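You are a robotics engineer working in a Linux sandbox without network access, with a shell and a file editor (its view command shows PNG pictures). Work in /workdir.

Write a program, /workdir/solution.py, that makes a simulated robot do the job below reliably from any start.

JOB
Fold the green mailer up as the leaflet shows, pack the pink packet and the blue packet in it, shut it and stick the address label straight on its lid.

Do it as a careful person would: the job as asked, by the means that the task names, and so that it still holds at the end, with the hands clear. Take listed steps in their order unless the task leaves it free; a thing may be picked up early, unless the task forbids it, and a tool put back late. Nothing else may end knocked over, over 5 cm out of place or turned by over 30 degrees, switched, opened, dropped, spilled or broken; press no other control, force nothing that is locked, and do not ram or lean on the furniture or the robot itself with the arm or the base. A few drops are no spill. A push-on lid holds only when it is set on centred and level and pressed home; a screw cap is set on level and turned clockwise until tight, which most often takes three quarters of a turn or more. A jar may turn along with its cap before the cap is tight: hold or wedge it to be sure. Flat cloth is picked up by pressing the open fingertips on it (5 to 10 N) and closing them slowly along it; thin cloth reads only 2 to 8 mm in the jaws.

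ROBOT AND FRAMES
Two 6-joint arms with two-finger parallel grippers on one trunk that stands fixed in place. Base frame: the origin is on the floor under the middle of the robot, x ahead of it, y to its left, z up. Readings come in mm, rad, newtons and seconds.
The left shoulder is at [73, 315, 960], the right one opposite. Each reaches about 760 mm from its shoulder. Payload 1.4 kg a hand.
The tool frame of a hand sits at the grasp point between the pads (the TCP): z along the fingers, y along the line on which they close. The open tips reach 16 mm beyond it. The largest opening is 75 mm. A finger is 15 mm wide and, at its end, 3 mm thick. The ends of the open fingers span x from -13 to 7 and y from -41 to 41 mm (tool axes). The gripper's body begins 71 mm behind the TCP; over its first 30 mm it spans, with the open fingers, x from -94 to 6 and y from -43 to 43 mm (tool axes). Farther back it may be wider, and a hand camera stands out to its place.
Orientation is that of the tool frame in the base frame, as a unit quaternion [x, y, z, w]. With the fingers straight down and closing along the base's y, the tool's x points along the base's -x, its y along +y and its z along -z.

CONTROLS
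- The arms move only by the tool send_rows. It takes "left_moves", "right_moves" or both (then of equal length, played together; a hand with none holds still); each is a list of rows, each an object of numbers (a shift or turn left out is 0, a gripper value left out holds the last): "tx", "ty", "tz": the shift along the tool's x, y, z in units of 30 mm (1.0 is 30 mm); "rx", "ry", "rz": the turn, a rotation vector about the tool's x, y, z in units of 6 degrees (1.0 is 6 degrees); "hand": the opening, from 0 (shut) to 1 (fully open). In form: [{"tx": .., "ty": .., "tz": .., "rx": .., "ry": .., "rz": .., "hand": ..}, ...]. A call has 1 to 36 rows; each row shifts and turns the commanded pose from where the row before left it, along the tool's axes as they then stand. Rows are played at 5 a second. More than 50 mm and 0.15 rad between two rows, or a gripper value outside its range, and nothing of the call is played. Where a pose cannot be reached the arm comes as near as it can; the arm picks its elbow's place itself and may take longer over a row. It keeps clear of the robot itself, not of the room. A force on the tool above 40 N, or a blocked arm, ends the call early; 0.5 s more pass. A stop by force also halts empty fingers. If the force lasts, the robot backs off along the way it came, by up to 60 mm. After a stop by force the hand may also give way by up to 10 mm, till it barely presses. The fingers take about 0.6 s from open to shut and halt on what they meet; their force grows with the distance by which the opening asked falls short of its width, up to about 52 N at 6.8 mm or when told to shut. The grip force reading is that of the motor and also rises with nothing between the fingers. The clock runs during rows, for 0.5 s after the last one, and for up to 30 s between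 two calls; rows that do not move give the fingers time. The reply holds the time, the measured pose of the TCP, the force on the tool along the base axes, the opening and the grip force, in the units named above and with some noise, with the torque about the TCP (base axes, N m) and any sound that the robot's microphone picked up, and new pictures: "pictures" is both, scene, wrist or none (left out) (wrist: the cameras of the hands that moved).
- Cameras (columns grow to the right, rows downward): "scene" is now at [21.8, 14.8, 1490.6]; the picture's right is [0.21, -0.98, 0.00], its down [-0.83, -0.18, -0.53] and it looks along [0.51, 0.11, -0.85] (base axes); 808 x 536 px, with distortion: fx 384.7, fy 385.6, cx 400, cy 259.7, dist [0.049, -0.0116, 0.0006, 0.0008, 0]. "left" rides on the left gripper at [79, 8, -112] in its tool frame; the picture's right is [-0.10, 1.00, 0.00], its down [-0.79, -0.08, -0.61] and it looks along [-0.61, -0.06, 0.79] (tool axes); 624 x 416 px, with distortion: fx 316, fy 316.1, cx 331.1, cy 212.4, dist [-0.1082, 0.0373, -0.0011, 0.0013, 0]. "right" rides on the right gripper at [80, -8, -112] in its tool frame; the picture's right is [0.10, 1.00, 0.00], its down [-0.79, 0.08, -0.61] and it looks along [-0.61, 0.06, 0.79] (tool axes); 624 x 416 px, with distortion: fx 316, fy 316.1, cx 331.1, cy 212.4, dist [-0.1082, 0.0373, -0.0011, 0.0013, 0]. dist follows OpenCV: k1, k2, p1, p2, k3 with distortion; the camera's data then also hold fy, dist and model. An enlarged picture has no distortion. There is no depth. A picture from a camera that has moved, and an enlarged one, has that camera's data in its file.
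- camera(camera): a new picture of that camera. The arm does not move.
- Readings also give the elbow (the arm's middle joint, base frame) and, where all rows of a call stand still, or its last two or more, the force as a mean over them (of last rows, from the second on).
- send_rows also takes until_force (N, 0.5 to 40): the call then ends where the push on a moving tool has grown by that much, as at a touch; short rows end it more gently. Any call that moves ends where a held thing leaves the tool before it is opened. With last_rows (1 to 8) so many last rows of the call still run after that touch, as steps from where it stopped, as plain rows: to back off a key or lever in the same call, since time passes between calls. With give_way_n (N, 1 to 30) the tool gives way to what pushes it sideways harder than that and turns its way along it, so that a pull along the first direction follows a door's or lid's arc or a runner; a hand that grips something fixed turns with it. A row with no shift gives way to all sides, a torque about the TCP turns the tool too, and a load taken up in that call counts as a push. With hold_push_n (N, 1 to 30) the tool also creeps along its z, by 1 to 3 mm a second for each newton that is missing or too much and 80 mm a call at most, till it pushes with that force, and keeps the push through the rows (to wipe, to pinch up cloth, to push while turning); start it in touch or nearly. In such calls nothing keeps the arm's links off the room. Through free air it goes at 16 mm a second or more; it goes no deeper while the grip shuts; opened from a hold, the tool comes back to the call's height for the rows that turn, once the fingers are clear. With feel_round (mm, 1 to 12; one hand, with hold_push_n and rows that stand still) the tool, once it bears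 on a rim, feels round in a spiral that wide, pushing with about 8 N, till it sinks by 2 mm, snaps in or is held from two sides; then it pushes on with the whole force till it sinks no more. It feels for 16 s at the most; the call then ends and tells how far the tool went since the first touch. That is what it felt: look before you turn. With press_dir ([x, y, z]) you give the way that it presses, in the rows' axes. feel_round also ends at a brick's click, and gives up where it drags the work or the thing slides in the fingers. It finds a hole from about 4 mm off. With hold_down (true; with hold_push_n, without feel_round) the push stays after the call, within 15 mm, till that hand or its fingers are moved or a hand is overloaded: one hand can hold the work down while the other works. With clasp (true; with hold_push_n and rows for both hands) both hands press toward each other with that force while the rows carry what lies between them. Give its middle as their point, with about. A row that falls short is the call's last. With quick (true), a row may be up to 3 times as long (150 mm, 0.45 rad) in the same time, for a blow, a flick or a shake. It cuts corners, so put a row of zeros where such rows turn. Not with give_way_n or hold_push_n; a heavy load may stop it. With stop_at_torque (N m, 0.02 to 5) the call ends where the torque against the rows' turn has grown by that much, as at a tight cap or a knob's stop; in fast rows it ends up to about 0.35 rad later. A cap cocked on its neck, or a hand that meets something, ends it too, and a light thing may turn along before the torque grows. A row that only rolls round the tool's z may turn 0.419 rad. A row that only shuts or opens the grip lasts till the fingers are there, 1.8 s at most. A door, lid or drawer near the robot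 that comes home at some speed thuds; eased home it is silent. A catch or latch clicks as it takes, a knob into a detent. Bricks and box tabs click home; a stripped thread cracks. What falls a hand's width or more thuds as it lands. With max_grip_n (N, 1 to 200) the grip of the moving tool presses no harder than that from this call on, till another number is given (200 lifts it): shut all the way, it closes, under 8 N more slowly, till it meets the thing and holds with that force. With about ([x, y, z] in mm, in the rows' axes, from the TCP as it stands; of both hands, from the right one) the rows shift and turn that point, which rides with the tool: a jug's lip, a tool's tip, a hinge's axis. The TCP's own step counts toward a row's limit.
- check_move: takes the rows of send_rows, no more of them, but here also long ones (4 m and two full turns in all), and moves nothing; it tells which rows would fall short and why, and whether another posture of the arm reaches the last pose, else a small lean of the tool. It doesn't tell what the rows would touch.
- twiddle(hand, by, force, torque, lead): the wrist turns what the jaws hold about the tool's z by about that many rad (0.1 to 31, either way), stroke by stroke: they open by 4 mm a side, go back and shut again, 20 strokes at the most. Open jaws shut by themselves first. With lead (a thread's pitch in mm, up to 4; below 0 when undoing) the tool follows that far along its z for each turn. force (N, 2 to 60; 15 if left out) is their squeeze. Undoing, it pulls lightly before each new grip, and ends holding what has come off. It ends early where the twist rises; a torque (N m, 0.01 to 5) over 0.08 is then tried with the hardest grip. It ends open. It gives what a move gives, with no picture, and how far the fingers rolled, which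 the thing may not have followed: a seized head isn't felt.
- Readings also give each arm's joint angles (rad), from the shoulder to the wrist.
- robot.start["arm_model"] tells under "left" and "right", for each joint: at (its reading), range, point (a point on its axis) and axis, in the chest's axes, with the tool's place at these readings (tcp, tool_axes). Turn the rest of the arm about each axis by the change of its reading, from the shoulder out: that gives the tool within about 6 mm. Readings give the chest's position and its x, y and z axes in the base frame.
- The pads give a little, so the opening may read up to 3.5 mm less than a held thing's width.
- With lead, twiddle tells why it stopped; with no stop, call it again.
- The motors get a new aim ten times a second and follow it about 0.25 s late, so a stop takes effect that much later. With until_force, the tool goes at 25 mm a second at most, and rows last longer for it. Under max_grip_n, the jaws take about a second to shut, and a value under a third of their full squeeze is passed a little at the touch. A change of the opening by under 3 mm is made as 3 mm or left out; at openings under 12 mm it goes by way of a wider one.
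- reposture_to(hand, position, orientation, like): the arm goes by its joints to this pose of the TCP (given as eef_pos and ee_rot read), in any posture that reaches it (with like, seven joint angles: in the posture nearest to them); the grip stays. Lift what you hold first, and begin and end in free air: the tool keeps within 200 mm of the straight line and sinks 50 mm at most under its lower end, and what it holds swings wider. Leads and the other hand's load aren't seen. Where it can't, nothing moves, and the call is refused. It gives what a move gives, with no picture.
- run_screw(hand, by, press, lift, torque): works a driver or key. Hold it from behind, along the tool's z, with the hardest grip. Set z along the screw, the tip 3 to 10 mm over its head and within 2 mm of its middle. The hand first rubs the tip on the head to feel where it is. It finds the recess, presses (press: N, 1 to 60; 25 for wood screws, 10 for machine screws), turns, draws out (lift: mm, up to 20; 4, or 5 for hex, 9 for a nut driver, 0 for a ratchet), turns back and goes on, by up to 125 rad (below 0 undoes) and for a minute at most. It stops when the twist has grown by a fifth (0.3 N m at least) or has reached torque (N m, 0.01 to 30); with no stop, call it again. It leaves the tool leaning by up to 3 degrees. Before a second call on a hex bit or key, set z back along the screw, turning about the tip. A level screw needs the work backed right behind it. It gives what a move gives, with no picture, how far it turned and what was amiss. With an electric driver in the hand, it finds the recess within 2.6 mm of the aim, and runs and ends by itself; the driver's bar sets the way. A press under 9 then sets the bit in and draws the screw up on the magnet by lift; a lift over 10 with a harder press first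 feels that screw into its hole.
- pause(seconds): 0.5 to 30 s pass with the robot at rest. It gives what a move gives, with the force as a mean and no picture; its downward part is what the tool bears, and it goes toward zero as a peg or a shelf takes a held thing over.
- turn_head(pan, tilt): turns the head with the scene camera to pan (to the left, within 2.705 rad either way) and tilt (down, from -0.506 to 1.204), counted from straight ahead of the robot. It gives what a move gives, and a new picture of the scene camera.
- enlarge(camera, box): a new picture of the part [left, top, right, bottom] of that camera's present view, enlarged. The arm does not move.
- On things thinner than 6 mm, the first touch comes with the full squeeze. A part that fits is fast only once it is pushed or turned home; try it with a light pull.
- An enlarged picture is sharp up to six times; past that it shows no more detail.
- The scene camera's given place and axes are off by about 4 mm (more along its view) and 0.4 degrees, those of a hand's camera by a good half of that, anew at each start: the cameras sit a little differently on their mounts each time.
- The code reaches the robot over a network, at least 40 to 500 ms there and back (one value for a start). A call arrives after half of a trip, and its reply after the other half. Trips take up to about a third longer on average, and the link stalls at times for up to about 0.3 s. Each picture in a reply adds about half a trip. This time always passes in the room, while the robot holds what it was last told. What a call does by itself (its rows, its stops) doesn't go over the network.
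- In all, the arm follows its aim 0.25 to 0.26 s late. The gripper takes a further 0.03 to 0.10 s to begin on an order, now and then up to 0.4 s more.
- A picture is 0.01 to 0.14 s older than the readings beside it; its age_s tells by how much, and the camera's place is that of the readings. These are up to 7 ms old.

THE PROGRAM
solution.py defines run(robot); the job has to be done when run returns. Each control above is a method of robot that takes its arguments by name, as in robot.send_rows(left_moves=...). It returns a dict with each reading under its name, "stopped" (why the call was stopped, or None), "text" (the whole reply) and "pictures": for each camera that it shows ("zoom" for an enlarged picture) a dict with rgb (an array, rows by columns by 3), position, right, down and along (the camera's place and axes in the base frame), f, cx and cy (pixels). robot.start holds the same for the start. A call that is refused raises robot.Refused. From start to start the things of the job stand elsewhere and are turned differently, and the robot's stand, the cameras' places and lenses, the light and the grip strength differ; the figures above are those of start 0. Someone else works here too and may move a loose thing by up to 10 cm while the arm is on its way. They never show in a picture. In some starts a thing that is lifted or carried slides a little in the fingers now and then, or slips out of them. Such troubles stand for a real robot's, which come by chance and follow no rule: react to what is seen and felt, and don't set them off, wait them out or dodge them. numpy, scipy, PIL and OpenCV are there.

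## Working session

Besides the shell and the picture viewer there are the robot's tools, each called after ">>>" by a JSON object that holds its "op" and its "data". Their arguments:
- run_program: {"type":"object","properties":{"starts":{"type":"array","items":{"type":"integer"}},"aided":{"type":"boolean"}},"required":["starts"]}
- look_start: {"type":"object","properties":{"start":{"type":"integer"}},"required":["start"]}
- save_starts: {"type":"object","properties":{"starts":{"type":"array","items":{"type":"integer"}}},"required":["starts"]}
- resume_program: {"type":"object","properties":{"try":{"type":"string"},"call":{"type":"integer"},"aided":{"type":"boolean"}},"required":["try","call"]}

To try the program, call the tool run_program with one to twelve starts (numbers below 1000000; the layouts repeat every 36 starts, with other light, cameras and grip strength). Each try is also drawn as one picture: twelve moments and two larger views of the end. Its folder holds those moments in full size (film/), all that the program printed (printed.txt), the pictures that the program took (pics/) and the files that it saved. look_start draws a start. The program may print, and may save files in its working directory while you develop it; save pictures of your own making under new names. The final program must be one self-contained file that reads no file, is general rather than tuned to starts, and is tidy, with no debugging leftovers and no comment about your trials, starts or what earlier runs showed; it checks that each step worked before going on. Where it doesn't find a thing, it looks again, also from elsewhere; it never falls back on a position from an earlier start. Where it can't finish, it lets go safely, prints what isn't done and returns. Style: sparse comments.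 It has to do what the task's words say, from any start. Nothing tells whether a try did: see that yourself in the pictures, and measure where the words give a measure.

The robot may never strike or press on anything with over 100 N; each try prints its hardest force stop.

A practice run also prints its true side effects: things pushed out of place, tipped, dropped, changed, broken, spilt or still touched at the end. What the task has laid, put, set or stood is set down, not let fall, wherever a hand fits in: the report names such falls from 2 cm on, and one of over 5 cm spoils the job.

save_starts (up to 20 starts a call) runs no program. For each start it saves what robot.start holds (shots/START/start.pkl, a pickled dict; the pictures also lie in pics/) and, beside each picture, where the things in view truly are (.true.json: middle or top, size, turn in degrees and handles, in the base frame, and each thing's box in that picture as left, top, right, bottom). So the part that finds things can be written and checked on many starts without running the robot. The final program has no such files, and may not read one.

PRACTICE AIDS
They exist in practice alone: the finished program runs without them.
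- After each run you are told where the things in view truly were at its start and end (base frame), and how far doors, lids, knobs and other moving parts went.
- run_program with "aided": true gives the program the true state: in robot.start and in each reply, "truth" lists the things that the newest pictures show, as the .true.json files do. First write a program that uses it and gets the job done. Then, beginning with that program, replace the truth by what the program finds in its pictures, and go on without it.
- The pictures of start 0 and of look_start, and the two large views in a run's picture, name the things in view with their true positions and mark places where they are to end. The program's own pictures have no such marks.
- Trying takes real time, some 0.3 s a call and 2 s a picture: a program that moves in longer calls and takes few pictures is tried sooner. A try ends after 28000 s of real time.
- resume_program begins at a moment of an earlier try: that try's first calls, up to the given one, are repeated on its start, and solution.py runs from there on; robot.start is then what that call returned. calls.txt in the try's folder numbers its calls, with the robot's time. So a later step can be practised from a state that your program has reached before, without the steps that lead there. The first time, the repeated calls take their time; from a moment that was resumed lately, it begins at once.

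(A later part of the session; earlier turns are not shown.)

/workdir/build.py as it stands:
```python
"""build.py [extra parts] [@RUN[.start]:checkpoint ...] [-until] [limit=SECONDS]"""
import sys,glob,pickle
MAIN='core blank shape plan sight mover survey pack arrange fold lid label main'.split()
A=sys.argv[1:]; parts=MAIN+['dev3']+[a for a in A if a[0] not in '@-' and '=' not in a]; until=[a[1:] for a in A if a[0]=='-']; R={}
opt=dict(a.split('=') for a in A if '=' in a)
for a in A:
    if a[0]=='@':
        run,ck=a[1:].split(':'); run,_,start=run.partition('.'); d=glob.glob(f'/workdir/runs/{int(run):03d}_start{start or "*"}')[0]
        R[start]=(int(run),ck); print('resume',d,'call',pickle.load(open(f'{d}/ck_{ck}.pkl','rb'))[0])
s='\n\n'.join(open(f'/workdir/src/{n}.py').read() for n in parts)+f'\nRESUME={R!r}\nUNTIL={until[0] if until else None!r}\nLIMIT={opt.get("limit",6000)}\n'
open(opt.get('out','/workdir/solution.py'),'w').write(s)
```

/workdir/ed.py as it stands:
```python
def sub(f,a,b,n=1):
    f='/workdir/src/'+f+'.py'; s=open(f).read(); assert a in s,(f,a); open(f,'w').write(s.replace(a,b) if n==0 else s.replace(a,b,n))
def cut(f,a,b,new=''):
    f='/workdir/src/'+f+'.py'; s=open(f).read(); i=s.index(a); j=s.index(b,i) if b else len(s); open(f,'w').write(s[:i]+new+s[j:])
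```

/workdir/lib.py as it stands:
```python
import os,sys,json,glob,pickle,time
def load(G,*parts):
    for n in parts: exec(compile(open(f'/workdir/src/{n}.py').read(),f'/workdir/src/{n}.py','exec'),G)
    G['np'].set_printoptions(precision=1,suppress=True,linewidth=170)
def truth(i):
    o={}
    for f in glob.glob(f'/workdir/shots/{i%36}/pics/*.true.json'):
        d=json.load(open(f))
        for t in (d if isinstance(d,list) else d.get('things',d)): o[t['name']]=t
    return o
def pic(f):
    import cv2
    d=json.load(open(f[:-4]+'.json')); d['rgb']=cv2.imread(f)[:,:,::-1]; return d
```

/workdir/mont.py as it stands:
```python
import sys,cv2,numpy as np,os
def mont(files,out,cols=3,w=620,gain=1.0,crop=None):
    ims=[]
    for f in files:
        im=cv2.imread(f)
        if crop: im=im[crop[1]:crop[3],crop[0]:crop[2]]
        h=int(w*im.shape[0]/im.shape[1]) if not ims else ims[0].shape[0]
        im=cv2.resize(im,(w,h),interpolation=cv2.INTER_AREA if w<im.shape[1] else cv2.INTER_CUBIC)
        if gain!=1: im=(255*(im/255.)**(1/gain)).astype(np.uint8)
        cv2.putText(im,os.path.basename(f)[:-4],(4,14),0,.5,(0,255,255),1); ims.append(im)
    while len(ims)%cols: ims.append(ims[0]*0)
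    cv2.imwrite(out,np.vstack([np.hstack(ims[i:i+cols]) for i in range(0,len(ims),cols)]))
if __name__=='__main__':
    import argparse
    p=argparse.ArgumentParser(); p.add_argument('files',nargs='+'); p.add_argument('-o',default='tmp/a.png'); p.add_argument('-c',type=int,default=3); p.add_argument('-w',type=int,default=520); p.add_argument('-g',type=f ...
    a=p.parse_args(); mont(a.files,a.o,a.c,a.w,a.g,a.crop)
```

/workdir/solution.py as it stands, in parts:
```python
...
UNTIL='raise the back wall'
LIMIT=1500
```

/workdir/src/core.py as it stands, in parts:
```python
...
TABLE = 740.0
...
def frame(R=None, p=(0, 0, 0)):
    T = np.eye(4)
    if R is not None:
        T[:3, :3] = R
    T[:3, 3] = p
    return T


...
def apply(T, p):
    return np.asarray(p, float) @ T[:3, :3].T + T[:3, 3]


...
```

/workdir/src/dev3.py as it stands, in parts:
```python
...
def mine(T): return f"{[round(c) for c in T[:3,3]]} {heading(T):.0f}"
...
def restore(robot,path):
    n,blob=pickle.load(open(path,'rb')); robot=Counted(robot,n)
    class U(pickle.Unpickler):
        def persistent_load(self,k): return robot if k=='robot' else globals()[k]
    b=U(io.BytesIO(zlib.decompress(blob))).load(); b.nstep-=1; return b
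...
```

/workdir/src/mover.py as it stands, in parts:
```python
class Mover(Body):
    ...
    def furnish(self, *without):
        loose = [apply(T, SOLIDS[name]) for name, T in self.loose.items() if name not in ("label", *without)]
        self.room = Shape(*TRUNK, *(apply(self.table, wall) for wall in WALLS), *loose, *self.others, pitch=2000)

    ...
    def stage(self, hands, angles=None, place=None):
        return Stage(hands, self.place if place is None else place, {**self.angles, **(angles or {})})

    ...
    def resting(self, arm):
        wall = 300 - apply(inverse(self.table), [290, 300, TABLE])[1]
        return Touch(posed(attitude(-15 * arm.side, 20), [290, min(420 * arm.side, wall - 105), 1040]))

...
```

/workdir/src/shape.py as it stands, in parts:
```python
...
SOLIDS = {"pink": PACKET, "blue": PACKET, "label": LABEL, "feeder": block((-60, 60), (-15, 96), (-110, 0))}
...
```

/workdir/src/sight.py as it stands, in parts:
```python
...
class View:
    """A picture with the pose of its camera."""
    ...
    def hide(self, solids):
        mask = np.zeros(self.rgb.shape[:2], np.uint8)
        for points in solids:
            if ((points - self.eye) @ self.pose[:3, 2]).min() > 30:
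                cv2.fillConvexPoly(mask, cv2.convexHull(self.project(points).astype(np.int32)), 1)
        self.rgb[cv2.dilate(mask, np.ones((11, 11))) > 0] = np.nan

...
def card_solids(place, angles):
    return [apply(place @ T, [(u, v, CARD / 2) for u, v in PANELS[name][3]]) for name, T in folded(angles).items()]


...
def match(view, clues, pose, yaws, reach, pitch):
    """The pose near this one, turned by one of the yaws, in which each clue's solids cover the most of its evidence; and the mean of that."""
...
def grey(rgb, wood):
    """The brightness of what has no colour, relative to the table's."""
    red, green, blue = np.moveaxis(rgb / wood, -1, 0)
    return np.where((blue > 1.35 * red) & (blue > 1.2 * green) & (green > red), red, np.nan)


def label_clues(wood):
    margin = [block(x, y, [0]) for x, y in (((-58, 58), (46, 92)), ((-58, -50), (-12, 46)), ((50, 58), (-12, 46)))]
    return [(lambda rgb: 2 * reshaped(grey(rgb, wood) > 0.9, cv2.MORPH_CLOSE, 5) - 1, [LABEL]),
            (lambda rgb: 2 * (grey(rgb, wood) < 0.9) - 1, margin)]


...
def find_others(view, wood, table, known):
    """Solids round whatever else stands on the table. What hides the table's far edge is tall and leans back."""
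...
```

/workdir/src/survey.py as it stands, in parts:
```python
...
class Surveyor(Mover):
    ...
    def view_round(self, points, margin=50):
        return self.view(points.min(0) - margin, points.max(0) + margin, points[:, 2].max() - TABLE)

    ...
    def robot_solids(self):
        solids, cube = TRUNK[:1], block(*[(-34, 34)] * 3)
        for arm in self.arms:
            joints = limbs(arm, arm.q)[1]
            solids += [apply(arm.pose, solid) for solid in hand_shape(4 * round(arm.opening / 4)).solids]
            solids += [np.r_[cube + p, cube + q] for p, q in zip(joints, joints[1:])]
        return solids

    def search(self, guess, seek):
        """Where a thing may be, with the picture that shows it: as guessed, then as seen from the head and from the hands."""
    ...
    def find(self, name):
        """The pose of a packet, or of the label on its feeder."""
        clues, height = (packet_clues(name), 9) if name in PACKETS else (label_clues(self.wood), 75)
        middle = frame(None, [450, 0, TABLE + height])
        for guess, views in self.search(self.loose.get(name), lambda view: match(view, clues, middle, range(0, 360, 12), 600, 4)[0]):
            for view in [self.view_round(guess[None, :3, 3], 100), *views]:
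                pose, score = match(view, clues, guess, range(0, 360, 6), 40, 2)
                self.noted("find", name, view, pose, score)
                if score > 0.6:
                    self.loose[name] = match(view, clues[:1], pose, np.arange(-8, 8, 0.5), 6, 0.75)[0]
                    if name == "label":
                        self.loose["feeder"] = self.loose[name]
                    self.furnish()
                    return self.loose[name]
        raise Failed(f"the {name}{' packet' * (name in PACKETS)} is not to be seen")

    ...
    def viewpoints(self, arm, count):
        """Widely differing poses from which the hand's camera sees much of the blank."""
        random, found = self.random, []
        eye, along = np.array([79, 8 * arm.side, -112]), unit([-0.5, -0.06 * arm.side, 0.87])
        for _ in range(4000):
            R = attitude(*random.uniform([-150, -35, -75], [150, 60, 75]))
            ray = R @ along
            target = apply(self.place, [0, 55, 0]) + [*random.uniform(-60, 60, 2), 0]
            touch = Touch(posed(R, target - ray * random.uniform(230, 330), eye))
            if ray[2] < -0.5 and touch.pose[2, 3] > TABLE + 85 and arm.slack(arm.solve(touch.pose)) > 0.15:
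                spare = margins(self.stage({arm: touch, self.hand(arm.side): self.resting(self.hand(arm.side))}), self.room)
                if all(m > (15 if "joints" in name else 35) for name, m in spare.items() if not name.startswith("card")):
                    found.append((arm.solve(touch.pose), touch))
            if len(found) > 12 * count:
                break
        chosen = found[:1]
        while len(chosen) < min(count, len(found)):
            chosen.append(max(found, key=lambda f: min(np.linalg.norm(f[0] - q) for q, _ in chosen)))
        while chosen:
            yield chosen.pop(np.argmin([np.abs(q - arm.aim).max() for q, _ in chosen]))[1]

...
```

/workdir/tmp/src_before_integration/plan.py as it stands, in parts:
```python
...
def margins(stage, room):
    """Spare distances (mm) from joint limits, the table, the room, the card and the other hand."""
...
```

>>> {"op": "run_program", "data": {"starts": [25,0,1,2,3,4], "aided": true}}

```text
start 25: the program ran to its end; ended at 35 s after 48 calls; force stops 0; side effects: none; picture: runs/076_start25/film.png
truly, at the start (base frame, mm): green mailer middle [390.0, -9.0, 742.0], turned -90.0 degrees; pink packet middle [367.0, 291.0, 749.0], turned -114.0 degrees; green mailer inside top [394.0, -9.0, 743.0], turned -90.0 degrees; blue packet middle [596.0, 221.0, 749.0], turned 99.0 degrees; address label middle [543.0, -362.0, 815.0], turned -86.0 degrees; green mailer right front ear middle [301.0, -120.0, 742.0], turned to -0.0 degrees (shut 90.0, open 0.0); green mailer right outer wall middle [390.0, -129.0, 742.0], turned to 0.0 degrees (shut 90.0, open 0.0); green mailer right wall top middle [390.0, -163.0, 742.0], turned to -0.0 degrees (shut 90.0, open 0.0);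 green mailer right inner wall middle [390.0, -198.0, 742.0], turned to -0.0 degrees (shut 90.0, open 0.0); green mailer front wall middle [300.0, -9.0, 742.0], turned to -0.0 degrees (shut 90.0, open 0.0); green mailer left front ear middle [301.0, 102.0, 742.0], turned to 0.0 degrees (shut 90.0, open 0.0); green mailer right back ear middle [479.0, -120.0, 742.0], turned to -0.0 degrees (shut 90.0, open 0.0); green mailer left wall top middle [390.0, 146.0, 742.0], turned to -0.0 degrees (shut 90.0, open 0.0); green mailer left outer wall middle [390.0, 111.0, 742.0], turned to 0.0 degrees (shut 90.0, open 0.0); green mailer left inner wall middle [390.0, 181.0, 742.0], turned to -0.0 degrees (shut 90.0, open 0.0); green mailer back wall middle [481.0, -8.0, 742.0], turned to -0.1 degrees (shut 90.0, open 0.0)
truly, at the end (base frame, mm): green mailer middle [390.0, -9.0, 742.0], turned -90.0 degrees; pink packet middle [367.0, 291.0, 749.0], turned -114.0 degrees; green mailer inside top [394.0, -9.0, 743.0], turned -90.0 degrees; blue packet middle [596.0, 221.0, 749.0], turned 99.0 degrees; address label middle [543.0, -362.0, 815.0], turned -86.0 degrees; green mailer right inner wall middle [390.0, -198.0, 742.0], turned to -0.0 degrees (shut 90.0, open 0.0); label feeder middle [580.0, -359.0, 777.0], turned -86.0 degrees; green mailer right wall top middle [390.0, -163.0, 742.0], turned to -0.0 degrees (shut 90.0, open 0.0); teal swab middle [543.0, -539.0, 755.0], turned 1.0 degrees; green mailer left inner wall middle [390.0, 181.0, 742.0], turned to -0.0 degrees (shut 90.0, open 0.0); teal swab middle [544.0, -564.0, 755.0], turned 1.0 degrees; green mailer right front ear middle [301.0, -120.0, 742.0], turned to -0.0 degrees (shut 90.0, open 0.0); oil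 stained swab middle [544.0, -589.0, 755.0], turned 1.0 degrees; green mailer right outer wall middle [390.0, -129.0, 742.0], turned to 0.0 degrees (shut 90.0, open 0.0); green mailer left wall top middle [390.0, 146.0, 742.0], turned to -0.0 degrees (shut 90.0, open 0.0); teal swab middle [544.0, -614.0, 755.0], turned 1.0 degrees
truly, parts that move: green mailer right front ear turns from 90 (shut) to 0 (open) degrees: -0 at the start, -0 to -0 on the way, -0 at the end; green mailer right outer wall turns from 90 (shut) to 0 (open) degrees: 0 at the start, 0 to 0 on the way, 0 at the end; green mailer right wall top turns from 90 (shut) to 0 (open) degrees: -0 at the start, -0 to -0 on the way, -0 at the end; green mailer right inner wall turns from 90 (shut) to 0 (open) degrees: -0 at the start, -0 to -0 on the way, -0 at the end; green mailer front wall turns from 90 (shut) to 0 (open) degrees: -0 at the start, -0 to -0 on the way, -0 at the end; green mailer left front ear turns from 90 (shut) to 0 (open) degrees: 0 at the start, 0 to 0 on the way, 0 at the end; green mailer right back ear turns from 90 (shut) to 0 (open) degrees: -0 at the start, -0 to -0 on the way, -0 at the end; green mailer left wall top turns from 90 (shut) to 0 (open) degrees: -0 at the start, -0 to -0 on the way, -0 at the end

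start 0: the program ran to its end; ended at 55 s after 48 calls; force stops 0; side effects: none; picture: runs/076_start0/film.png
truly, at the start (base frame, mm): green mailer middle [430.0, 100.0, 742.0], turned -122.0 degrees; pink packet middle [414.0, 411.0, 749.0], turned 113.0 degrees; green mailer inside top [434.0, 97.0, 743.0], turned -122.0 degrees; blue packet middle [561.0, 435.0, 749.0], turned -86.0 degrees; address label middle [653.0, -192.0, 815.0], turned -121.0 degrees; green mailer right inner wall middle [331.0, -62.0, 742.0], turned to -0.0 degrees (shut 90.0, open 0.0); green mailer right wall top middle [349.0, -32.0, 742.0], turned to -0.0 degrees (shut 90.0, open 0.0); green mailer right front ear middle [296.0, 51.0, 742.0], turned to -0.0 degrees (shut 90.0, open 0.0); green mailer right outer wall middle [368.0, -3.0, 742.0], turned to -0.0 degrees (shut 90.0, open 0.0); green mailer right back ear middle [448.0, -42.0, 742.0], turned to -0.0 degrees (shut 90.0, open 0.0); green mailer front wall middle [354.0, 147.0, 742.0], turned to -0.0 degrees (shut 90.0, open 0.0); green mailer back wall middle [508.0, 52.0, 742.0], turned to -0.1 degrees (shut 90.0, open 0.0); green mailer right lid wing middle [531.0, -80.0, 742.0], turned to -0.0 degrees (shut 90.0, open 0.0); green mailer left front ear middle [413.0, 241.0, 742.0], turned to -0.0 degrees (shut 90.0, open 0.0); green mailer lid middle [583.0, 6.0, 742.0], turned to 0.0 degrees (shut 90.0, open 0.0); green mailer left outer wall middle [493.0, 202.0, 742.0], turned to -0.0 degrees (shut 90.0, open 0.0)
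truly, at the end (base frame, mm): green mailer middle [430.0, 100.0, 742.0], turned -122.0 degrees; pink packet middle [414.0, 411.0, 749.0], turned 113.0 degrees; green mailer inside top [434.0, 97.0, 743.0], turned -122.0 degrees; blue packet middle [561.0, 435.0, 749.0], turned -86.0 degrees; address label middle [653.0, -192.0, 815.0], turned -121.0 degrees; green mailer left front ear middle [413.0, 241.0, 742.0], turned to -0.0 degrees (shut 90.0, open 0.0); green mailer front wall middle [354.0, 147.0, 742.0], turned to -0.0 degrees (shut 90.0, open 0.0); teal swab middle [582.0, -427.0, 755.0], turned 4.0 degrees; teal swab middle [583.0, -452.0, 755.0], turned 4.0 degrees; green mailer left inner wall middle [530.0, 261.0, 742.0], turned to -0.0 degrees (shut 90.0, open 0.0); oil stained swab middle [585.0, -477.0, 755.0], turned 4.0 degrees; green mailer left wall top middle [512.0, 231.0, 742.0], turned to -0.0 degrees (shut 90.0, open 0.0); teal swab middle [587.0, -502.0, 755.0], turned 4.0 degrees; green mailer left outer wall middle [493.0, 202.0, 742.0], turned to -0.0 degrees (shut 90.0, open 0.0); teal swab middle [588.0, -527.0, 755.0], turned 4.0 degrees; swab rest middle [587.0, -502.0, 747.0], turned -86.0 degrees
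truly, parts that move: green mailer right inner wall turns from 90 (shut) to 0 (open) degrees: -0 at the start, -0 to -0 on the way, -0 at the end; green mailer right wall top turns from 90 (shut) to 0 (open) degrees: -0 at the start, -0 to -0 on the way, -0 at the end; green mailer right front ear turns from 90 (shut) to 0 (open) degrees: -0 at the start, -0 to -0 on the way, -0 at the end; green mailer right outer wall turns from 90 (shut) to 0 (open) degrees: -0 at the start, -0 to -0 on the way, -0 at the end; green mailer right back ear turns from 90 (shut) to 0 (open) degrees: -0 at the start, -0 to -0 on the way, -0 at the end; green mailer front wall turns from 90 (shut) to 0 (open) degrees: -0 at the start, -0 to -0 on the way, -0 at the end; green mailer back wall turns from 90 (shut) to 0 (open) degrees: -0.1 at the start, -0.1 to -0.1 on the way, -0.1 at the end; green mailer right lid wing turns from 90 (shut) to 0 (open) degrees: -0 at the start, -0 to -0 on the way, -0 at the end

start 1: the program ran to its end; ended at 35 s after 48 calls; force stops 0; side effects: none; picture: runs/076_start1/film.png
truly, at the start (base frame, mm): green mailer middle [377.0, -92.0, 741.0], turned -89.0 degrees; pink packet middle [364.0, 213.0, 749.0], turned -16.0 degrees; green mailer inside top [381.0, -92.0, 743.0], turned -89.0 degrees; blue packet middle [454.0, 333.0, 749.0], turned 12.0 degrees; address label middle [414.0, -404.0, 815.0], turned -73.0 degrees; green mailer front wall middle [286.0, -94.0, 741.0], turned to 0.0 degrees (shut 90.0, open 0.0); green mailer left inner wall middle [372.0, 97.0, 741.0], turned to 0.0 degrees (shut 90.0, open 0.0); green mailer right front ear middle [290.0, -205.0, 741.0], turned to -0.0 degrees (shut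 90.0, open 0.0); green mailer left wall top middle [373.0, 63.0, 741.0], turned to 0.0 degrees (shut 90.0, open 0.0); green mailer left front ear middle [285.0, 17.0, 741.0], turned to -0.0 degrees (shut 90.0, open 0.0); green mailer right outer wall middle [380.0, -212.0, 741.0], turned to -0.0 degrees (shut 90.0, open 0.0); green mailer left outer wall middle [374.0, 28.0, 741.0], turned to -0.0 degrees (shut 90.0, open 0.0); green mailer right wall top middle [380.0, -247.0, 741.0], turned to 0.0 degrees (shut 90.0, open 0.0); green mailer back wall middle [467.0, -90.0, 741.0], turned to -0.0 degrees (shut 90.0, open 0.0); green mailer right inner wall middle [381.0, -281.0, 741.0], turned to 0.0 degrees (shut 90.0, open 0.0); green mailer right back ear middle [468.0, -201.0, 741.0], turned to 0.0 degrees (shut 90.0, open 0.0)
truly, at the end (base frame, mm): green mailer middle [377.0, -92.0, 741.0], turned -89.0 degrees; pink packet middle [364.0, 213.0, 749.0], turned -16.0 degrees; green mailer inside top [381.0, -92.0, 743.0], turned -89.0 degrees; blue packet middle [454.0, 333.0, 749.0], turned 12.0 degrees; address label middle [414.0, -404.0, 815.0], turned -73.0 degrees; label feeder middle [449.0, -393.0, 777.0], turned -73.0 degrees; green mailer right inner wall middle [381.0, -281.0, 741.0], turned to 0.0 degrees (shut 90.0, open 0.0); teal swab middle [428.0, -567.0, 755.0], turned -6.0 degrees; green mailer right wall top middle [380.0, -247.0, 741.0], turned to 0.0 degrees (shut 90.0, open 0.0); teal swab middle [425.0, -592.0, 755.0], turned -6.0 degrees; green mailer right front ear middle [290.0, -205.0, 741.0], turned to -0.0 degrees (shut 90.0, open 0.0); oil stained swab middle [422.0, -617.0, 755.0], turned -6.0 degrees; green mailer right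 outer wall middle [380.0, -212.0, 741.0], turned to -0.0 degrees (shut 90.0, open 0.0); teal swab middle [419.0, -642.0, 755.0], turned -6.0 degrees; swab rest middle [419.0, -642.0, 747.0], turned -96.0 degrees; teal swab middle [417.0, -667.0, 755.0], turned -6.0 degrees
truly, parts that move: green mailer front wall turns from 90 (shut) to 0 (open) degrees: 0 at the start, 0 to 0 on the way, 0 at the end; green mailer left inner wall turns from 90 (shut) to 0 (open) degrees: 0 at the start, 0 to 0 on the way, 0 at the end; green mailer right front ear turns from 90 (shut) to 0 (open) degrees: -0 at the start, -0 to -0 on the way, -0 at the end; green mailer left wall top turns from 90 (shut) to 0 (open) degrees: 0 at the start, 0 to 0 on the way, 0 at the end; green mailer left front ear turns from 90 (shut) to 0 (open) degrees: -0 at the start, -0 to -0 on the way, -0 at the end; green mailer right outer wall turns from 90 (shut) to 0 (open) degrees: -0 at the start, -0 to -0 on the way, -0 at the end; green mailer left outer wall turns from 90 (shut) to 0 (open) degrees: -0 at the start, -0 to -0 on the way, -0 at the end; green mailer right wall top turns from 90 (shut) to 0 (open) degrees: 0 at the start, 0 to 0 on the way, 0 at the end

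start 2: the program ran to its end; ended at 34 s after 48 calls; force stops 0; side effects: none; picture: runs/076_start2/film.png
truly, at the start (base frame, mm): green mailer middle [411.0, -113.0, 741.0], turned -120.0 degrees; pink packet middle [587.0, 105.0, 749.0], turned 84.0 degrees; green mailer inside top [415.0, -115.0, 743.0], turned -120.0 degrees; blue packet middle [511.0, 258.0, 749.0], turned 47.0 degrees; address label middle [604.0, -450.0, 815.0], turned -104.0 degrees; green mailer right outer wall middle [351.0, -217.0, 741.0], turned to -0.0 degrees (shut 90.0, open 0.0); green mailer right wall top middle [333.0, -247.0, 741.0], turned to 0.0 degrees (shut 90.0, open 0.0); green mailer right front ear middle [278.0, -164.0, 741.0], turned to -0.0 degrees (shut 90.0, open 0.0); green mailer right inner wall middle [316.0, -276.0, 741.0], turned to 0.0 degrees (shut 90.0, open 0.0); green mailer left front ear middle [391.0, 28.0, 741.0], turned to -0.0 degrees (shut 90.0, open 0.0); green mailer right back ear middle [432.0, -254.0, 741.0], turned to 0.0 degrees (shut 90.0, open 0.0); green mailer front wall middle [334.0, -67.0, 741.0], turned to 0.0 degrees (shut 90.0, open 0.0); green mailer back wall middle [490.0, -159.0, 741.0], turned to -0.0 degrees (shut 90.0, open 0.0); green mailer left outer wall middle [472.0, -9.0, 741.0], turned to -0.0 degrees (shut 90.0, open 0.0); green mailer right lid wing middle [516.0, -291.0, 741.0], turned to 0.0 degrees (shut 90.0, open 0.0); green mailer left wall top middle [490.0, 21.0, 741.0], turned to 0.0 degrees (shut 90.0, open 0.0)
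truly, at the end (base frame, mm): green mailer middle [411.0, -113.0, 741.0], turned -120.0 degrees; pink packet middle [587.0, 105.0, 749.0], turned 84.0 degrees; green mailer inside top [415.0, -115.0, 743.0], turned -120.0 degrees; blue packet middle [511.0, 258.0, 749.0], turned 47.0 degrees; address label middle [604.0, -450.0, 815.0], turned -104.0 degrees; green mailer right inner wall middle [316.0, -276.0, 741.0], turned to 0.0 degrees (shut 90.0, open 0.0); green mailer right wall top middle [333.0, -247.0, 741.0], turned to 0.0 degrees (shut 90.0, open 0.0); green mailer right outer wall middle [351.0, -217.0, 741.0], turned to -0.0 degrees (shut 90.0, open 0.0); green mailer right back ear middle [432.0, -254.0, 741.0], turned to 0.0 degrees (shut 90.0, open 0.0); green mailer right front ear middle [278.0, -164.0, 741.0], turned to -0.0 degrees (shut 90.0, open 0.0); green mailer right lid wing middle [516.0, -291.0, 741.0], turned to 0.0 degrees (shut 90.0, open 0.0); teal swab middle [496.0, -660.0, 755.0], turned -4.0 degrees; green mailer left front ear middle [391.0, 28.0, 741.0], turned to -0.0 degrees (shut 90.0, open 0.0)
truly, parts that move: green mailer right outer wall turns from 90 (shut) to 0 (open) degrees: -0 at the start, -0 to -0 on the way, -0 at the end; green mailer right wall top turns from 90 (shut) to 0 (open) degrees: 0 at the start, 0 to 0 on the way, 0 at the end; green mailer right front ear turns from 90 (shut) to 0 (open) degrees: -0 at the start, -0 to -0 on the way, -0 at the end; green mailer right inner wall turns from 90 (shut) to 0 (open) degrees: 0 at the start, 0 to 0 on the way, 0 at the end; green mailer left front ear turns from 90 (shut) to 0 (open) degrees: -0 at the start, -0 to -0 on the way, -0 at the end; green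 mailer right back ear turns from 90 (shut) to 0 (open) degrees: 0 at the start, 0 to 0 on the way, 0 at the end; green mailer front wall turns from 90 (shut) to 0 (open) degrees: 0 at the start, 0 to 0 on the way, 0 at the end; green mailer back wall turns from 90 (shut) to 0 (open) degrees: -0 at the start, -0 to -0 on the way, -0 at the end

start 3: the program ran to its end; ended at 53 s after 48 calls; force stops 0; side effects: none; picture: runs/076_start3/film.png
truly, at the start (base frame, mm): green mailer middle [419.0, -120.0, 742.0], turned -89.0 degrees; pink packet middle [240.0, 92.0, 749.0], turned 17.0 degrees; green mailer inside top [423.0, -120.0, 743.0], turned -89.0 degrees; blue packet middle [358.0, 181.0, 749.0], turned -41.0 degrees; address label middle [419.0, -448.0, 815.0], turned -70.0 degrees; green mailer right front ear middle [331.0, -232.0, 742.0], turned to -0.0 degrees (shut 90.0, open 0.0); green mailer right wall top middle [420.0, -275.0, 742.0], turned to -0.0 degrees (shut 90.0, open 0.0); green mailer right outer wall middle [420.0, -240.0, 742.0], turned to -0.0 degrees (shut 90.0, open 0.0); green mailer right inner wall middle [421.0, -309.0, 742.0], turned to -0.0 degrees (shut 90.0, open 0.0); green mailer left front ear middle [328.0, -10.0, 742.0], turned to -0.0 degrees (shut 90.0, open 0.0); green mailer front wall middle [328.0, -121.0, 742.0], turned to -0.0 degrees (shut 90.0, open 0.0); label feeder middle [454.0, -435.0, 777.0], turned -70.0 degrees; green mailer left inner wall middle [416.0, 69.0, 742.0], turned to -0.0 degrees (shut 90.0, open 0.0); green mailer left wall top middle [417.0, 35.0, 742.0], turned to -0.0 degrees (shut 90.0, open 0.0); green mailer right back ear middle [509.0, -230.0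, 742.0], turned to -0.0 degrees (shut 90.0, open 0.0); green mailer left outer wall middle [417.0, 0.0, 742.0], turned to -0.0 degrees (shut 90.0, open 0.0)
truly, at the end (base frame, mm): green mailer middle [419.0, -120.0, 742.0], turned -89.0 degrees; pink packet middle [240.0, 92.0, 749.0], turned 17.0 degrees; green mailer inside top [423.0, -120.0, 743.0], turned -89.0 degrees; blue packet middle [358.0, 181.0, 749.0], turned -41.0 degrees; address label middle [419.0, -448.0, 815.0], turned -70.0 degrees; label feeder middle [454.0, -435.0, 777.0], turned -70.0 degrees; green mailer right inner wall middle [421.0, -309.0, 742.0], turned to -0.0 degrees (shut 90.0, open 0.0); green mailer right front ear middle [331.0, -232.0, 742.0], turned to -0.0 degrees (shut 90.0, open 0.0); teal swab middle [448.0, -577.0, 755.0], turned 3.0 degrees; green mailer right wall top middle [420.0, -275.0, 742.0], turned to -0.0 degrees (shut 90.0, open 0.0); teal swab middle [449.0, -602.0, 755.0], turned 3.0 degrees; green mailer right outer wall middle [420.0, -240.0, 742.0], turned to -0.0 degrees (shut 90.0, open 0.0); oil stained swab middle [450.0, -627.0, 755.0], turned 3.0 degrees; teal swab middle [452.0, -652.0, 755.0], turned 3.0 degrees; swab rest middle [452.0, -652.0, 747.0], turned -87.0 degrees; mailer leaflet middle [621.0, 285.0, 873.0], turned -92.0 degrees
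truly, parts that move: green mailer right front ear turns from 90 (shut) to 0 (open) degrees: -0 at the start, -0 to -0 on the way, -0 at the end; green mailer right wall top turns from 90 (shut) to 0 (open) degrees: -0 at the start, -0 to -0 on the way, -0 at the end; green mailer right outer wall turns from 90 (shut) to 0 (open) degrees: -0 at the start, -0 to -0 on the way, -0 at the end; green mailer right inner wall turns from 90 (shut) to 0 (open) degrees: -0 at the start, -0 to -0 on the way, -0 at the end; green mailer left front ear turns from 90 (shut) to 0 (open) degrees: -0 at the start, -0 to -0 on the way, -0 at the end; green mailer front wall turns from 90 (shut) to 0 (open) degrees: -0 at the start, -0 to -0 on the way, -0 at the end; green mailer left inner wall turns from 90 (shut) to 0 (open) degrees: -0 at the start, -0 to -0 on the way, -0 at the end; green mailer left wall top turns from 90 (shut) to 0 (open) degrees: -0 at the start, -0 to -0 on the way, -0 at the end

start 4: the program ran to its end; ended at 31 s after 48 calls; force stops 0; side effects: none; picture: runs/076_start4/film.png
truly, at the start (base frame, mm): green mailer middle [508.0, -123.0, 742.0], turned 8.0 degrees; pink packet middle [577.0, 227.0, 749.0], turned -63.0 degrees; green mailer inside top [507.0, -119.0, 743.0], turned 8.0 degrees; blue packet middle [428.0, 245.0, 749.0], turned -33.0 degrees; address label middle [441.0, -462.0, 815.0], turned -72.0 degrees; green mailer left inner wall middle [320.0, -149.0, 742.0], turned to -0.0 degrees (shut 90.0, open 0.0); green mailer left wall top middle [354.0, -145.0, 742.0], turned to -0.0 degrees (shut 90.0, open 0.0); green mailer left front ear middle [410.0, -227.0, 742.0], turned to -0.0 degrees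 (shut 90.0, open 0.0); green mailer left lid wing middle [383.0, 41.0, 742.0], turned to -0.0 degrees (shut 90.0, open 0.0); green mailer left outer wall middle [389.0, -140.0, 742.0], turned to -0.0 degrees (shut 90.0, open 0.0); green mailer tuck flap middle [471.0, 139.0, 741.0], turned to 0.0 degrees (shut 90.0, open 0.0); green mailer left back ear middle [385.0, -50.0, 742.0], turned to -0.0 degrees (shut 90.0, open 0.0); green mailer lid middle [483.0, 55.0, 742.0], turned to -0.0 degrees (shut 90.0, open 0.0); green mailer front wall middle [520.0, -213.0, 742.0], turned to -0.0 degrees (shut 90.0, open 0.0); green mailer back wall middle [495.0, -33.0, 742.0], turned to -0.0 degrees (shut 90.0, open 0.0); label feeder middle [476.0, -450.0, 777.0], turned -72.0 degrees
truly, at the end (base frame, mm): green mailer middle [508.0, -123.0, 742.0], turned 8.0 degrees; pink packet middle [577.0, 227.0, 749.0], turned -63.0 degrees; green mailer inside top [507.0, -119.0, 743.0], turned 8.0 degrees; blue packet middle [428.0, 245.0, 749.0], turned -33.0 degrees; address label middle [441.0, -462.0, 815.0], turned -72.0 degrees; label feeder middle [476.0, -450.0, 777.0], turned -72.0 degrees; green mailer left front ear middle [410.0, -227.0, 742.0], turned to -0.0 degrees (shut 90.0, open 0.0); teal swab middle [442.0, -638.0, 755.0], turned -6.0 degrees; green mailer left inner wall middle [320.0, -149.0, 742.0], turned to -0.0 degrees (shut 90.0, open 0.0); teal swab middle [439.0, -662.0, 755.0], turned -6.0 degrees; green mailer left wall top middle [354.0, -145.0, 742.0], turned to -0.0 degrees (shut 90.0, open 0.0); green mailer left outer wall middle [389.0, -140.0, 742.0], turned to -0.0 degrees (shut 90.0, open 0.0); oil stained swab middle [436.0, -687.0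, 755.0], turned -6.0 degrees; green mailer tuck flap middle [471.0, 139.0, 741.0], turned to 0.0 degrees (shut 90.0, open 0.0); green mailer front wall middle [520.0, -213.0, 742.0], turned to -0.0 degrees (shut 90.0, open 0.0); teal swab middle [434.0, -712.0, 755.0], turned -6.0 degrees
truly, parts that move: green mailer left inner wall turns from 90 (shut) to 0 (open) degrees: -0 at the start, -0 to -0 on the way, -0 at the end; green mailer left wall top turns from 90 (shut) to 0 (open) degrees: -0 at the start, -0 to -0 on the way, -0 at the end; green mailer left front ear turns from 90 (shut) to 0 (open) degrees: -0 at the start, -0 to -0 on the way, -0 at the end; green mailer left lid wing turns from 90 (shut) to 0 (open) degrees: -0 at the start, -0 to -0 on the way, -0 at the end; green mailer left outer wall turns from 90 (shut) to 0 (open) degrees: -0 at the start, -0 to -0 on the way, -0 at the end; green mailer tuck flap turns from 90 (shut) to 0 (open) degrees: 0 at the start, 0 to 0 on the way, 0 at the end; green mailer left back ear turns from 90 (shut) to 0 (open) degrees: -0 at the start, -0 to -0 on the way, -0 at the end; green mailer lid turns from 90 (shut) to 0 (open) degrees: -0 at the start, -0 to -0 on the way, -0 at the end
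```

```bash
cd /workdir; cut -c1-200 runs/076_start25/log.txt | head -30; grep -h FAILED runs/076*/log.txt | sort | uniq -c
```

```text
== 0 find the things | call 1 t 0.0 real 2 cpu 0
  look s000 334 6 [388, -8, 740] -90 true [390, -9, 742] -90 
  find s001 pink [364, 290, 749] -114 1.44 true [367, 291, 749] -114
  find s002 blue [592, 222, 749] -78 1.42 true [596, 221, 749] 99
  find s003 label [930, -580, 815] 144 0.72 true [543, -362, 815] -86
     sight s004 340 0 5.9 0.4
FAILED the cameras do not see enough of the blank
* s005 failed [390, -9, 742] -90  open [0.0, 0.0]
  look s006 339 1 [388, -8, 740] -90 true [390, -9, 742] -90 
== 1 find the things | call 15 t 8.0 real 26 cpu 4
  look s007 339 1 [388, -8, 740] -90 true [390, -9, 742] -90 
  find s008 pink [364, 290, 749] -114 1.44 true [367, 291, 749] -114
  find s009 blue [591, 222, 749] -81 1.43 true [596, 221, 749] 99
  find s010 label [930, -580, 815] 146 0.71 true [543, -362, 815] -86
     sight s011 340 0 5.9 0.4
FAILED the cameras do not see enough of the blank
* s012 failed [390, -9, 742] -90  open [0.0, 0.0]
  look s013 337 3 [388, -8, 740] -90 true [390, -9, 742] -90 
== 2 find the things | call 23 t 8.0 real 40 cpu 7
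  look s014 338 2 [388, -8, 740] -90 true [390, -9, 742] -90 
  find s015 pink [364, 290, 749] -114 1.44 true [367, 291, 749] -114
  find s016 blue [591, 221, 749] -81 1.43 true [596, 221, 749] 99
  find s017 label [930, -580, 815] 146 0.72 true [543, -362, 815] -86
     sight s018 340 0 5.9 0.4
FAILED the cameras do not see enough of the blank
* s019 failed [390, -9, 742] -90  open [0.0, 0.0]
  look s020 337 3 [388, -8, 740] -90 true [390, -9, 742] -90 
== 3 find the things | call 31 t 8.0 real 55 cpu 10
  look s021 336 4 [388, -8, 740] -90 true [390, -9, 742] -90 
  find s022 pink [364, 290, 749] -114 1.44 true [367, 291, 749] -114
     30 FAILED the cameras do not see enough of the blank
```

```bash
cd /workdir; for s in 0 1 2 3 4; do grep "find" runs/076_start$s/log.txt | sed -n 2,4p| cut -c1-120; done; ls runs/076_start25/pics | head -8; cat > ck.py <<'EOF'
"""exec-able: B(run,start,ck) gives the worker of a checkpoint"""
import sys,os; sys.path.insert(0,'/workdir')
os.environ['OMP_NUM_THREADS']=os.environ['OPENBLAS_NUM_THREADS']='1'
from lib import load,truth,pic
load(globals(),*'core blank shape plan sight mover survey pack arrange fold lid label main dev3'.split())
log=print; UNTIL=None; LIMIT=1e9
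class _R: start=None; Refused=Exception
def B(run,start,ck): return restore(_R(),f'/workdir/runs/{run:03d}_start{start}/ck_{ck}.pkl')
EOF
python3 - <<'EOF'
exec(open('/workdir/ck.py').read())
for s in (25,0,1):
    b=B(76,s,1); print(mine(b.table),[np.r_[o.min(0),o.max(0)].round().astype(int).tolist() for o in b.others])
EOF
python3 mont.py $(for s in 25 0 1 3; do ls runs/076_start$s/pics/*zoom.png | head -1; done) -c 2 -w 800
```

```text
  find s001 pink [414, 410, 749] -66 1.57 true [414, 411, 749] 113
  find s002 blue [560, 432, 749] 96 1.46 true [561, 435, 749] -86
  find s003 label [228, -510, 815] -156 0.76 true [653, -192, 815] -121
  find s001 pink [366, 202, 749] 162 1.42 true [364, 213, 749] -16
  find s002 blue [454, 322, 749] -168 1.26 true [454, 333, 749] 12
  find s003 label [1020, 358, 815] -102 0.80 true [414, -404, 815] -73
  find s001 pink [582, 104, 749] 84 1.52 true [587, 105, 749] 84
  find s002 blue [508, 256, 749] -132 1.30 true [511, 258, 749] 47
  find s003 label [592, -446, 815] -102 0.80 true [604, -450, 815] -104
  find s001 pink [240, 90, 749] -162 1.33 true [240, 92, 749] 17
  find s002 blue [358, 180, 749] 138 1.29 true [358, 181, 749] -41
  find s003 label [904, 594, 815] -90 0.82 true [419, -448, 815] -70
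  find s001 pink [580, 236, 749] 114 1.54 true [577, 227, 749] -63
  find s002 blue [430, 254, 749] 144 1.40 true [428, 245, 749] -33
  find s003 label [444, -456, 815] -72 0.84 true [441, -462, 815] -72
000_left.json
000_left.png
000_right.json
000_right.png
000_scene.json
000_scene.png
001_scene.json
001_scene.png
[891, 553, 740] 1 [[660, 92, 690, 942, 522, 1010], [700, -800, 690, 962, -610, 1010], [528, -464, 690, 708, -296, 775], [504, -704, 690, 600, -524, 775]]
[886, 674, 740] 3 [[644, 180, 690, 954, 648, 1010], [540, -800, 690, 1014, -488, 1010], [616, -324, 690, 832, -140, 775], [536, -604, 690, 640, -416, 775]]
[917, 456, 740] -6 [[576, 4, 690, 954, 456, 1010], [392, -520, 690, 576, -332, 775], [572, -804, 690, 834, -672, 1010], [372, -744, 690, 480, -560, 775]]
```

View /workdir/tmp/a.png

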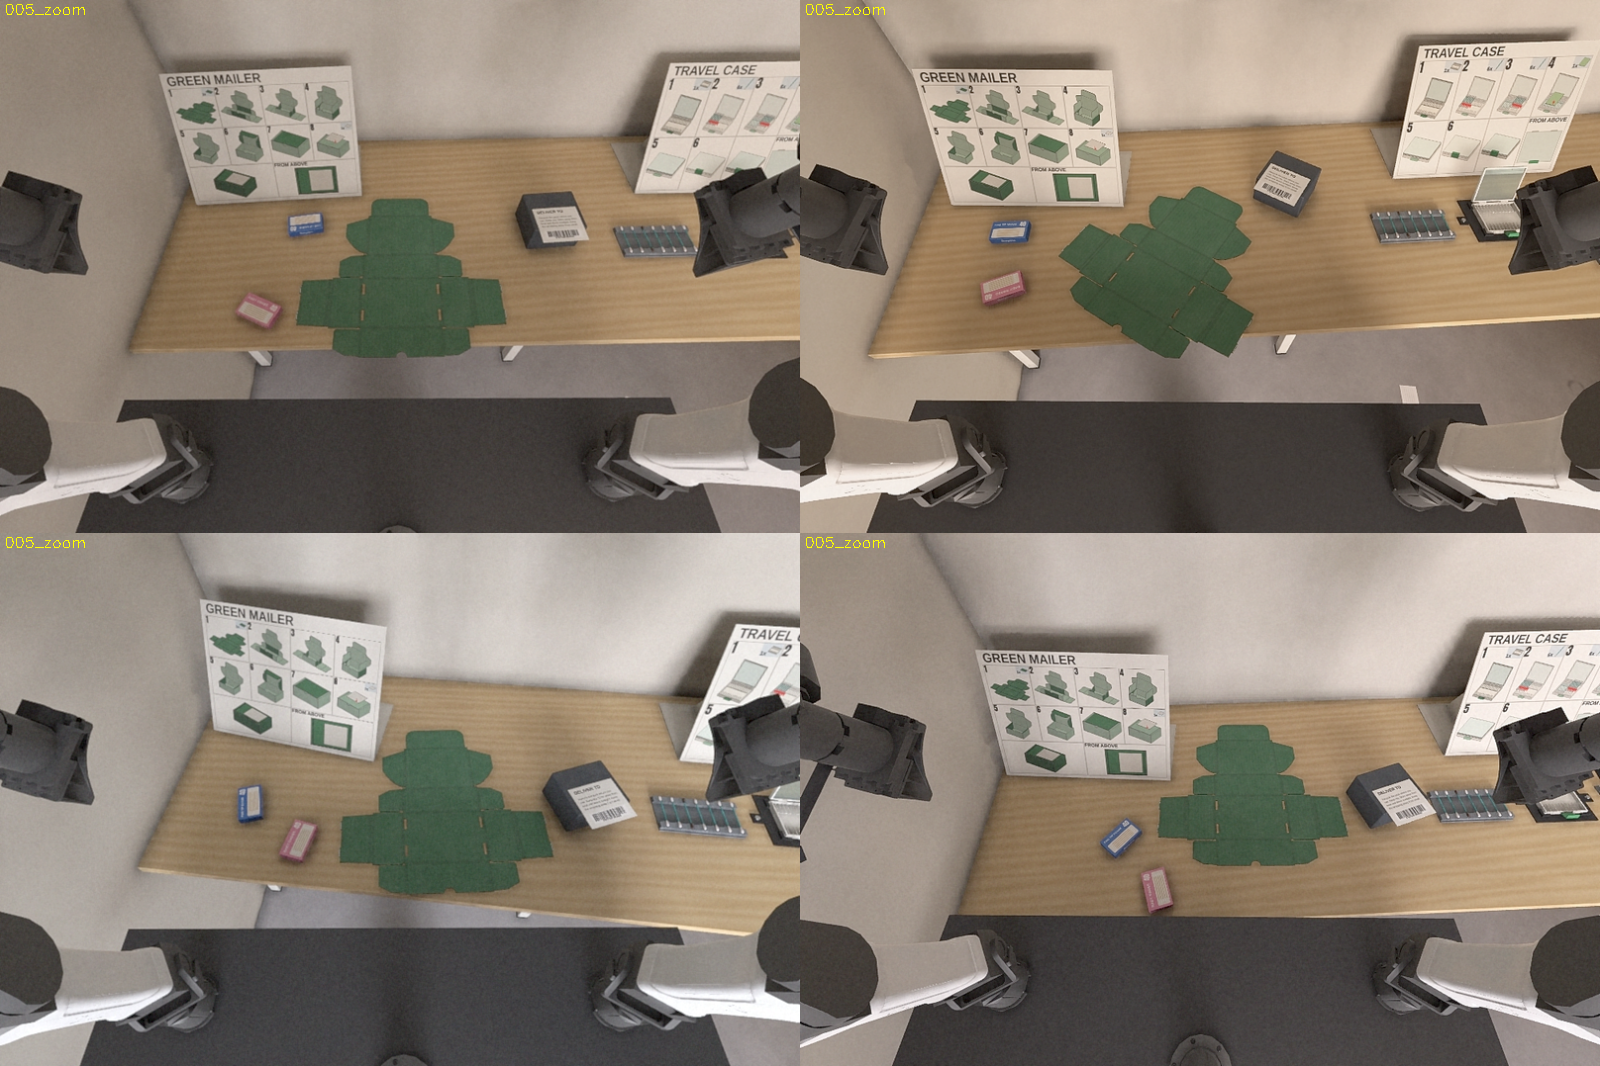

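```bash
cd /workdir; python3 - <<'EOF'
from ed import *
cut('survey','''        middle = frame(None, [450, 0, TABLE + height])''','''            for view in [self.view_round(guess''','''        halves = [self.table @ frame(None, [-350, y, height]) for y in (-300, -880)]

        def seek(view):
            return max((match(view, clues, half, range(0, 360, 12), 292, 4) for half in halves), key=lambda found: found[1])[0]

        for guess, views in self.search(self.loose.get(name), seek):
''')
sub('survey','if not name.startswith("card")):','if name.startswith((arm.name, "hands"))):')
EOF
cat > tmp/t9.py <<'EOF'
exec(open('/workdir/ck.py').read())
import glob
for s in (25,0,1,2,3,4):
    b=B(76,s,1); v=View(pic(sorted(glob.glob(f'/workdir/runs/076_start{s}/pics/*zoom.png'))[0]),np.eye(4)); v.hide(b.robot_solids())
    r=[match(v,label_clues(b.wood),b.table@frame(None,[-350,y,75]),range(0,360,12),292,4) for y in(-300,-880)]
    print(s,[(mine(T),round(sc,2)) for T,sc in r],truth(s)['address label']['centre'])
    b.loose['label']=b.loose['feeder']=r[1][0]
    b.others=list(find_others(v,b.wood,b.table,card_solids(b.place,b.angles)+[apply(T,SOLIDS[n]) for n,T in b.loose.items()])); b.furnish()
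    t=time.time(); print(len(b.others),[len(list(b.viewpoints(a,9))) for a in b.arms],time.time()-t,{k:round(m) for k,m in margins(b.stage({a:b.resting(a) for a in b.arms}),b.room).items() if m<40})
EOF
python3 tmp/t9.py
```

```text
25 [('[715, 310, 815] -71', np.float32(0.48)), ('[544, -358, 815] -83', np.float32(0.63))] [543.0, -362.0, 815.0]
3 [9, 9] 0.45644092559814453 {'card room': 29, 'card table': 21, 'left joints': 15, 'right joints': 15}
0 [('[318, 647, 815] 39', np.float32(0.45)), ('[650, -192, 815] -129', np.float32(0.62))] [653.0, -192.0, 815.0]
3 [9, 9] 0.43259406089782715 {'card table': 21, 'left joints': 15, 'right joints': 15}
1 [('[244, 488, 815] 78', np.float32(0.35)), ('[417, -408, 815] -66', np.float32(0.67))] [414.0, -404.0, 815.0]
3 [9, 9] 0.48900866508483887 {'card room': 19, 'card table': 21, 'left joints': 15, 'right joints': 15}
2 [('[856, 266, 815] 19', np.float32(0.52)), ('[592, -444, 815] -101', np.float32(0.61))] [604.0, -450.0, 815.0]
3 [9, 9] 0.5915188789367676 {'card room': 12, 'card table': 21, 'left joints': 20, 'right joints': 15}
3 [('[683, 406, 815] 26', np.float32(0.53)), ('[417, -453, 815] -70', np.float32(0.69))] [419.0, -448.0, 815.0]
3 [9, 9] 0.5961382389068604 {'card room': 29, 'card table': 21, 'left joints': 16, 'right joints': 15}
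4 [('[744, 207, 815] -127', np.float32(0.49)), ('[444, -453, 815] -67', np.float32(0.68))] [441.0, -462.0, 815.0]
3 [9, 9] 0.42542457580566406 {'card room': 27, 'card table': 21, 'left joints': 17, 'right joints': 15}
```

```bash
cd /workdir; python3 - <<'EOF'
from ed import *
sub('sight','(lambda rgb: 2 * (grey(rgb, wood) < 0.9) - 1, margin)','(lambda rgb: 3 * (grey(rgb, wood) < 0.8) - 1, margin)')
sub('survey','if score > 0.6:','if score > 0.65:')
EOF
python3 tmp/t9.py | grep -v card; python3 build.py "-raise the back wall" limit=1500
```

```text
25 [('[703, 462, 815] -47', np.float32(0.61)), ('[544, -354, 815] -83', np.float32(0.92))] [543.0, -362.0, 815.0]
0 [('[318, 647, 815] 39', np.float32(0.45)), ('[650, -192, 815] -129', np.float32(0.9))] [653.0, -192.0, 815.0]
1 [('[244, 488, 815] 78', np.float32(0.35)), ('[417, -408, 815] -66', np.float32(0.99))] [414.0, -404.0, 815.0]
2 [('[780, 246, 815] -41', np.float32(0.24)), ('[592, -444, 815] -101', np.float32(0.9))] [604.0, -450.0, 815.0]
3 [('[683, 406, 815] 26', np.float32(0.58)), ('[417, -453, 815] -70', np.float32(1.01))] [419.0, -448.0, 815.0]
4 [('[852, 443, 815] -175', np.float32(0.47)), ('[444, -453, 815] -67', np.float32(1.0))] [441.0, -462.0, 815.0]
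```

>>> {"op": "run_program", "data": {"starts": [0], "aided": true}}

```text
start 0: the program ran to its end; ended at 339 s after 139 calls; force stops 0; side effects: none; picture: runs/077_start0/film.png
truly, at the start (base frame, mm): green mailer middle [430.0, 100.0, 742.0], turned -122.0 degrees; pink packet middle [414.0, 411.0, 749.0], turned 113.0 degrees; green mailer inside top [434.0, 97.0, 743.0], turned -122.0 degrees; blue packet middle [561.0, 435.0, 749.0], turned -86.0 degrees; address label middle [653.0, -192.0, 815.0], turned -121.0 degrees; green mailer right inner wall middle [331.0, -62.0, 742.0], turned to -0.0 degrees (shut 90.0, open 0.0); green mailer right wall top middle [349.0, -32.0, 742.0], turned to -0.0 degrees (shut 90.0, open 0.0); green mailer right front ear middle [296.0, 51.0, 742.0], turned to -0.0 degrees (shut 90.0, open 0.0); green mailer right outer wall middle [368.0, -3.0, 742.0], turned to -0.0 degrees (shut 90.0, open 0.0); green mailer right back ear middle [448.0, -42.0, 742.0], turned to -0.0 degrees (shut 90.0, open 0.0); green mailer front wall middle [354.0, 147.0, 742.0], turned to -0.0 degrees (shut 90.0, open 0.0); green mailer back wall middle [508.0, 52.0, 742.0], turned to -0.1 degrees (shut 90.0, open 0.0); green mailer right lid wing middle [531.0, -80.0, 742.0], turned to -0.0 degrees (shut 90.0, open 0.0); green mailer left front ear middle [413.0, 241.0, 742.0], turned to -0.0 degrees (shut 90.0, open 0.0); green mailer lid middle [583.0, 6.0, 742.0], turned to 0.0 degrees (shut 90.0, open 0.0); green mailer left outer wall middle [493.0, 202.0, 742.0], turned to -0.0 degrees (shut 90.0, open 0.0)
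truly, at the end (base frame, mm): green mailer middle [396.0, 4.0, 741.0], turned -87.0 degrees; pink packet middle [414.0, 411.0, 749.0], turned 113.0 degrees; green mailer inside top [400.0, 5.0, 743.0], turned -87.0 degrees; blue packet middle [561.0, 435.0, 749.0], turned -86.0 degrees; address label middle [653.0, -192.0, 815.0], turned -121.0 degrees; green mailer left inner wall middle [385.0, 193.0, 742.0], turned to 0.5 degrees (shut 90.0, open 0.0); green mailer right inner wall middle [406.0, -184.0, 742.0], turned to 0.2 degrees (shut 90.0, open 0.0); green mailer left wall top middle [387.0, 159.0, 742.0], turned to -0.0 degrees (shut 90.0, open 0.0); teal swab middle [582.0, -427.0, 755.0], turned 4.0 degrees; teal swab middle [583.0, -452.0, 755.0], turned 4.0 degrees; green mailer left front ear middle [317.0, 105.0, 773.0], turned to -40.5 degrees (shut 90.0, open 0.0); oil stained swab middle [585.0, -477.0, 755.0], turned 4.0 degrees; green mailer right front ear middle [328.0, -104.0, 773.0], turned to -40.5 degrees (shut 90.0, open 0.0); green mailer right wall top middle [404.0, -150.0, 742.0], turned to -0.2 degrees (shut 90.0, open 0.0); teal swab middle [587.0, -502.0, 755.0], turned 4.0 degrees; teal swab middle [588.0, -527.0, 755.0], turned 4.0 degrees
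truly, parts that move: green mailer right inner wall turns from 90 (shut) to 0 (open) degrees: -0 at the start, -0 to 0.2 on the way, 0.2 at the end; green mailer right wall top turns from 90 (shut) to 0 (open) degrees: -0 at the start, -0.2 to -0 on the way, -0.2 at the end; green mailer right front ear turns from 90 (shut) to 0 (open) degrees: -0 at the start, -71.3 to -0 on the way, -40.5 at the end; green mailer right outer wall turns from 90 (shut) to 0 (open) degrees: -0 at the start, -0 to 0.1 on the way, 0 at the end; green mailer right back ear turns from 90 (shut) to 0 (open) degrees: -0 at the start, -0 to -0 on the way, 0 at the end; green mailer front wall turns from 90 (shut) to 0 (open) degrees: -0 at the start, -0 to 158.9 on the way, 95.1 at the end; green mailer back wall turns from 90 (shut) to 0 (open) degrees: -0.1 at the start, -0.1 to -0 on the way, -0 at the end; green mailer right lid wing turns from 90 (shut) to 0 (open) degrees: -0 at the start, -0 to -0 on the way, 0 at the end
```

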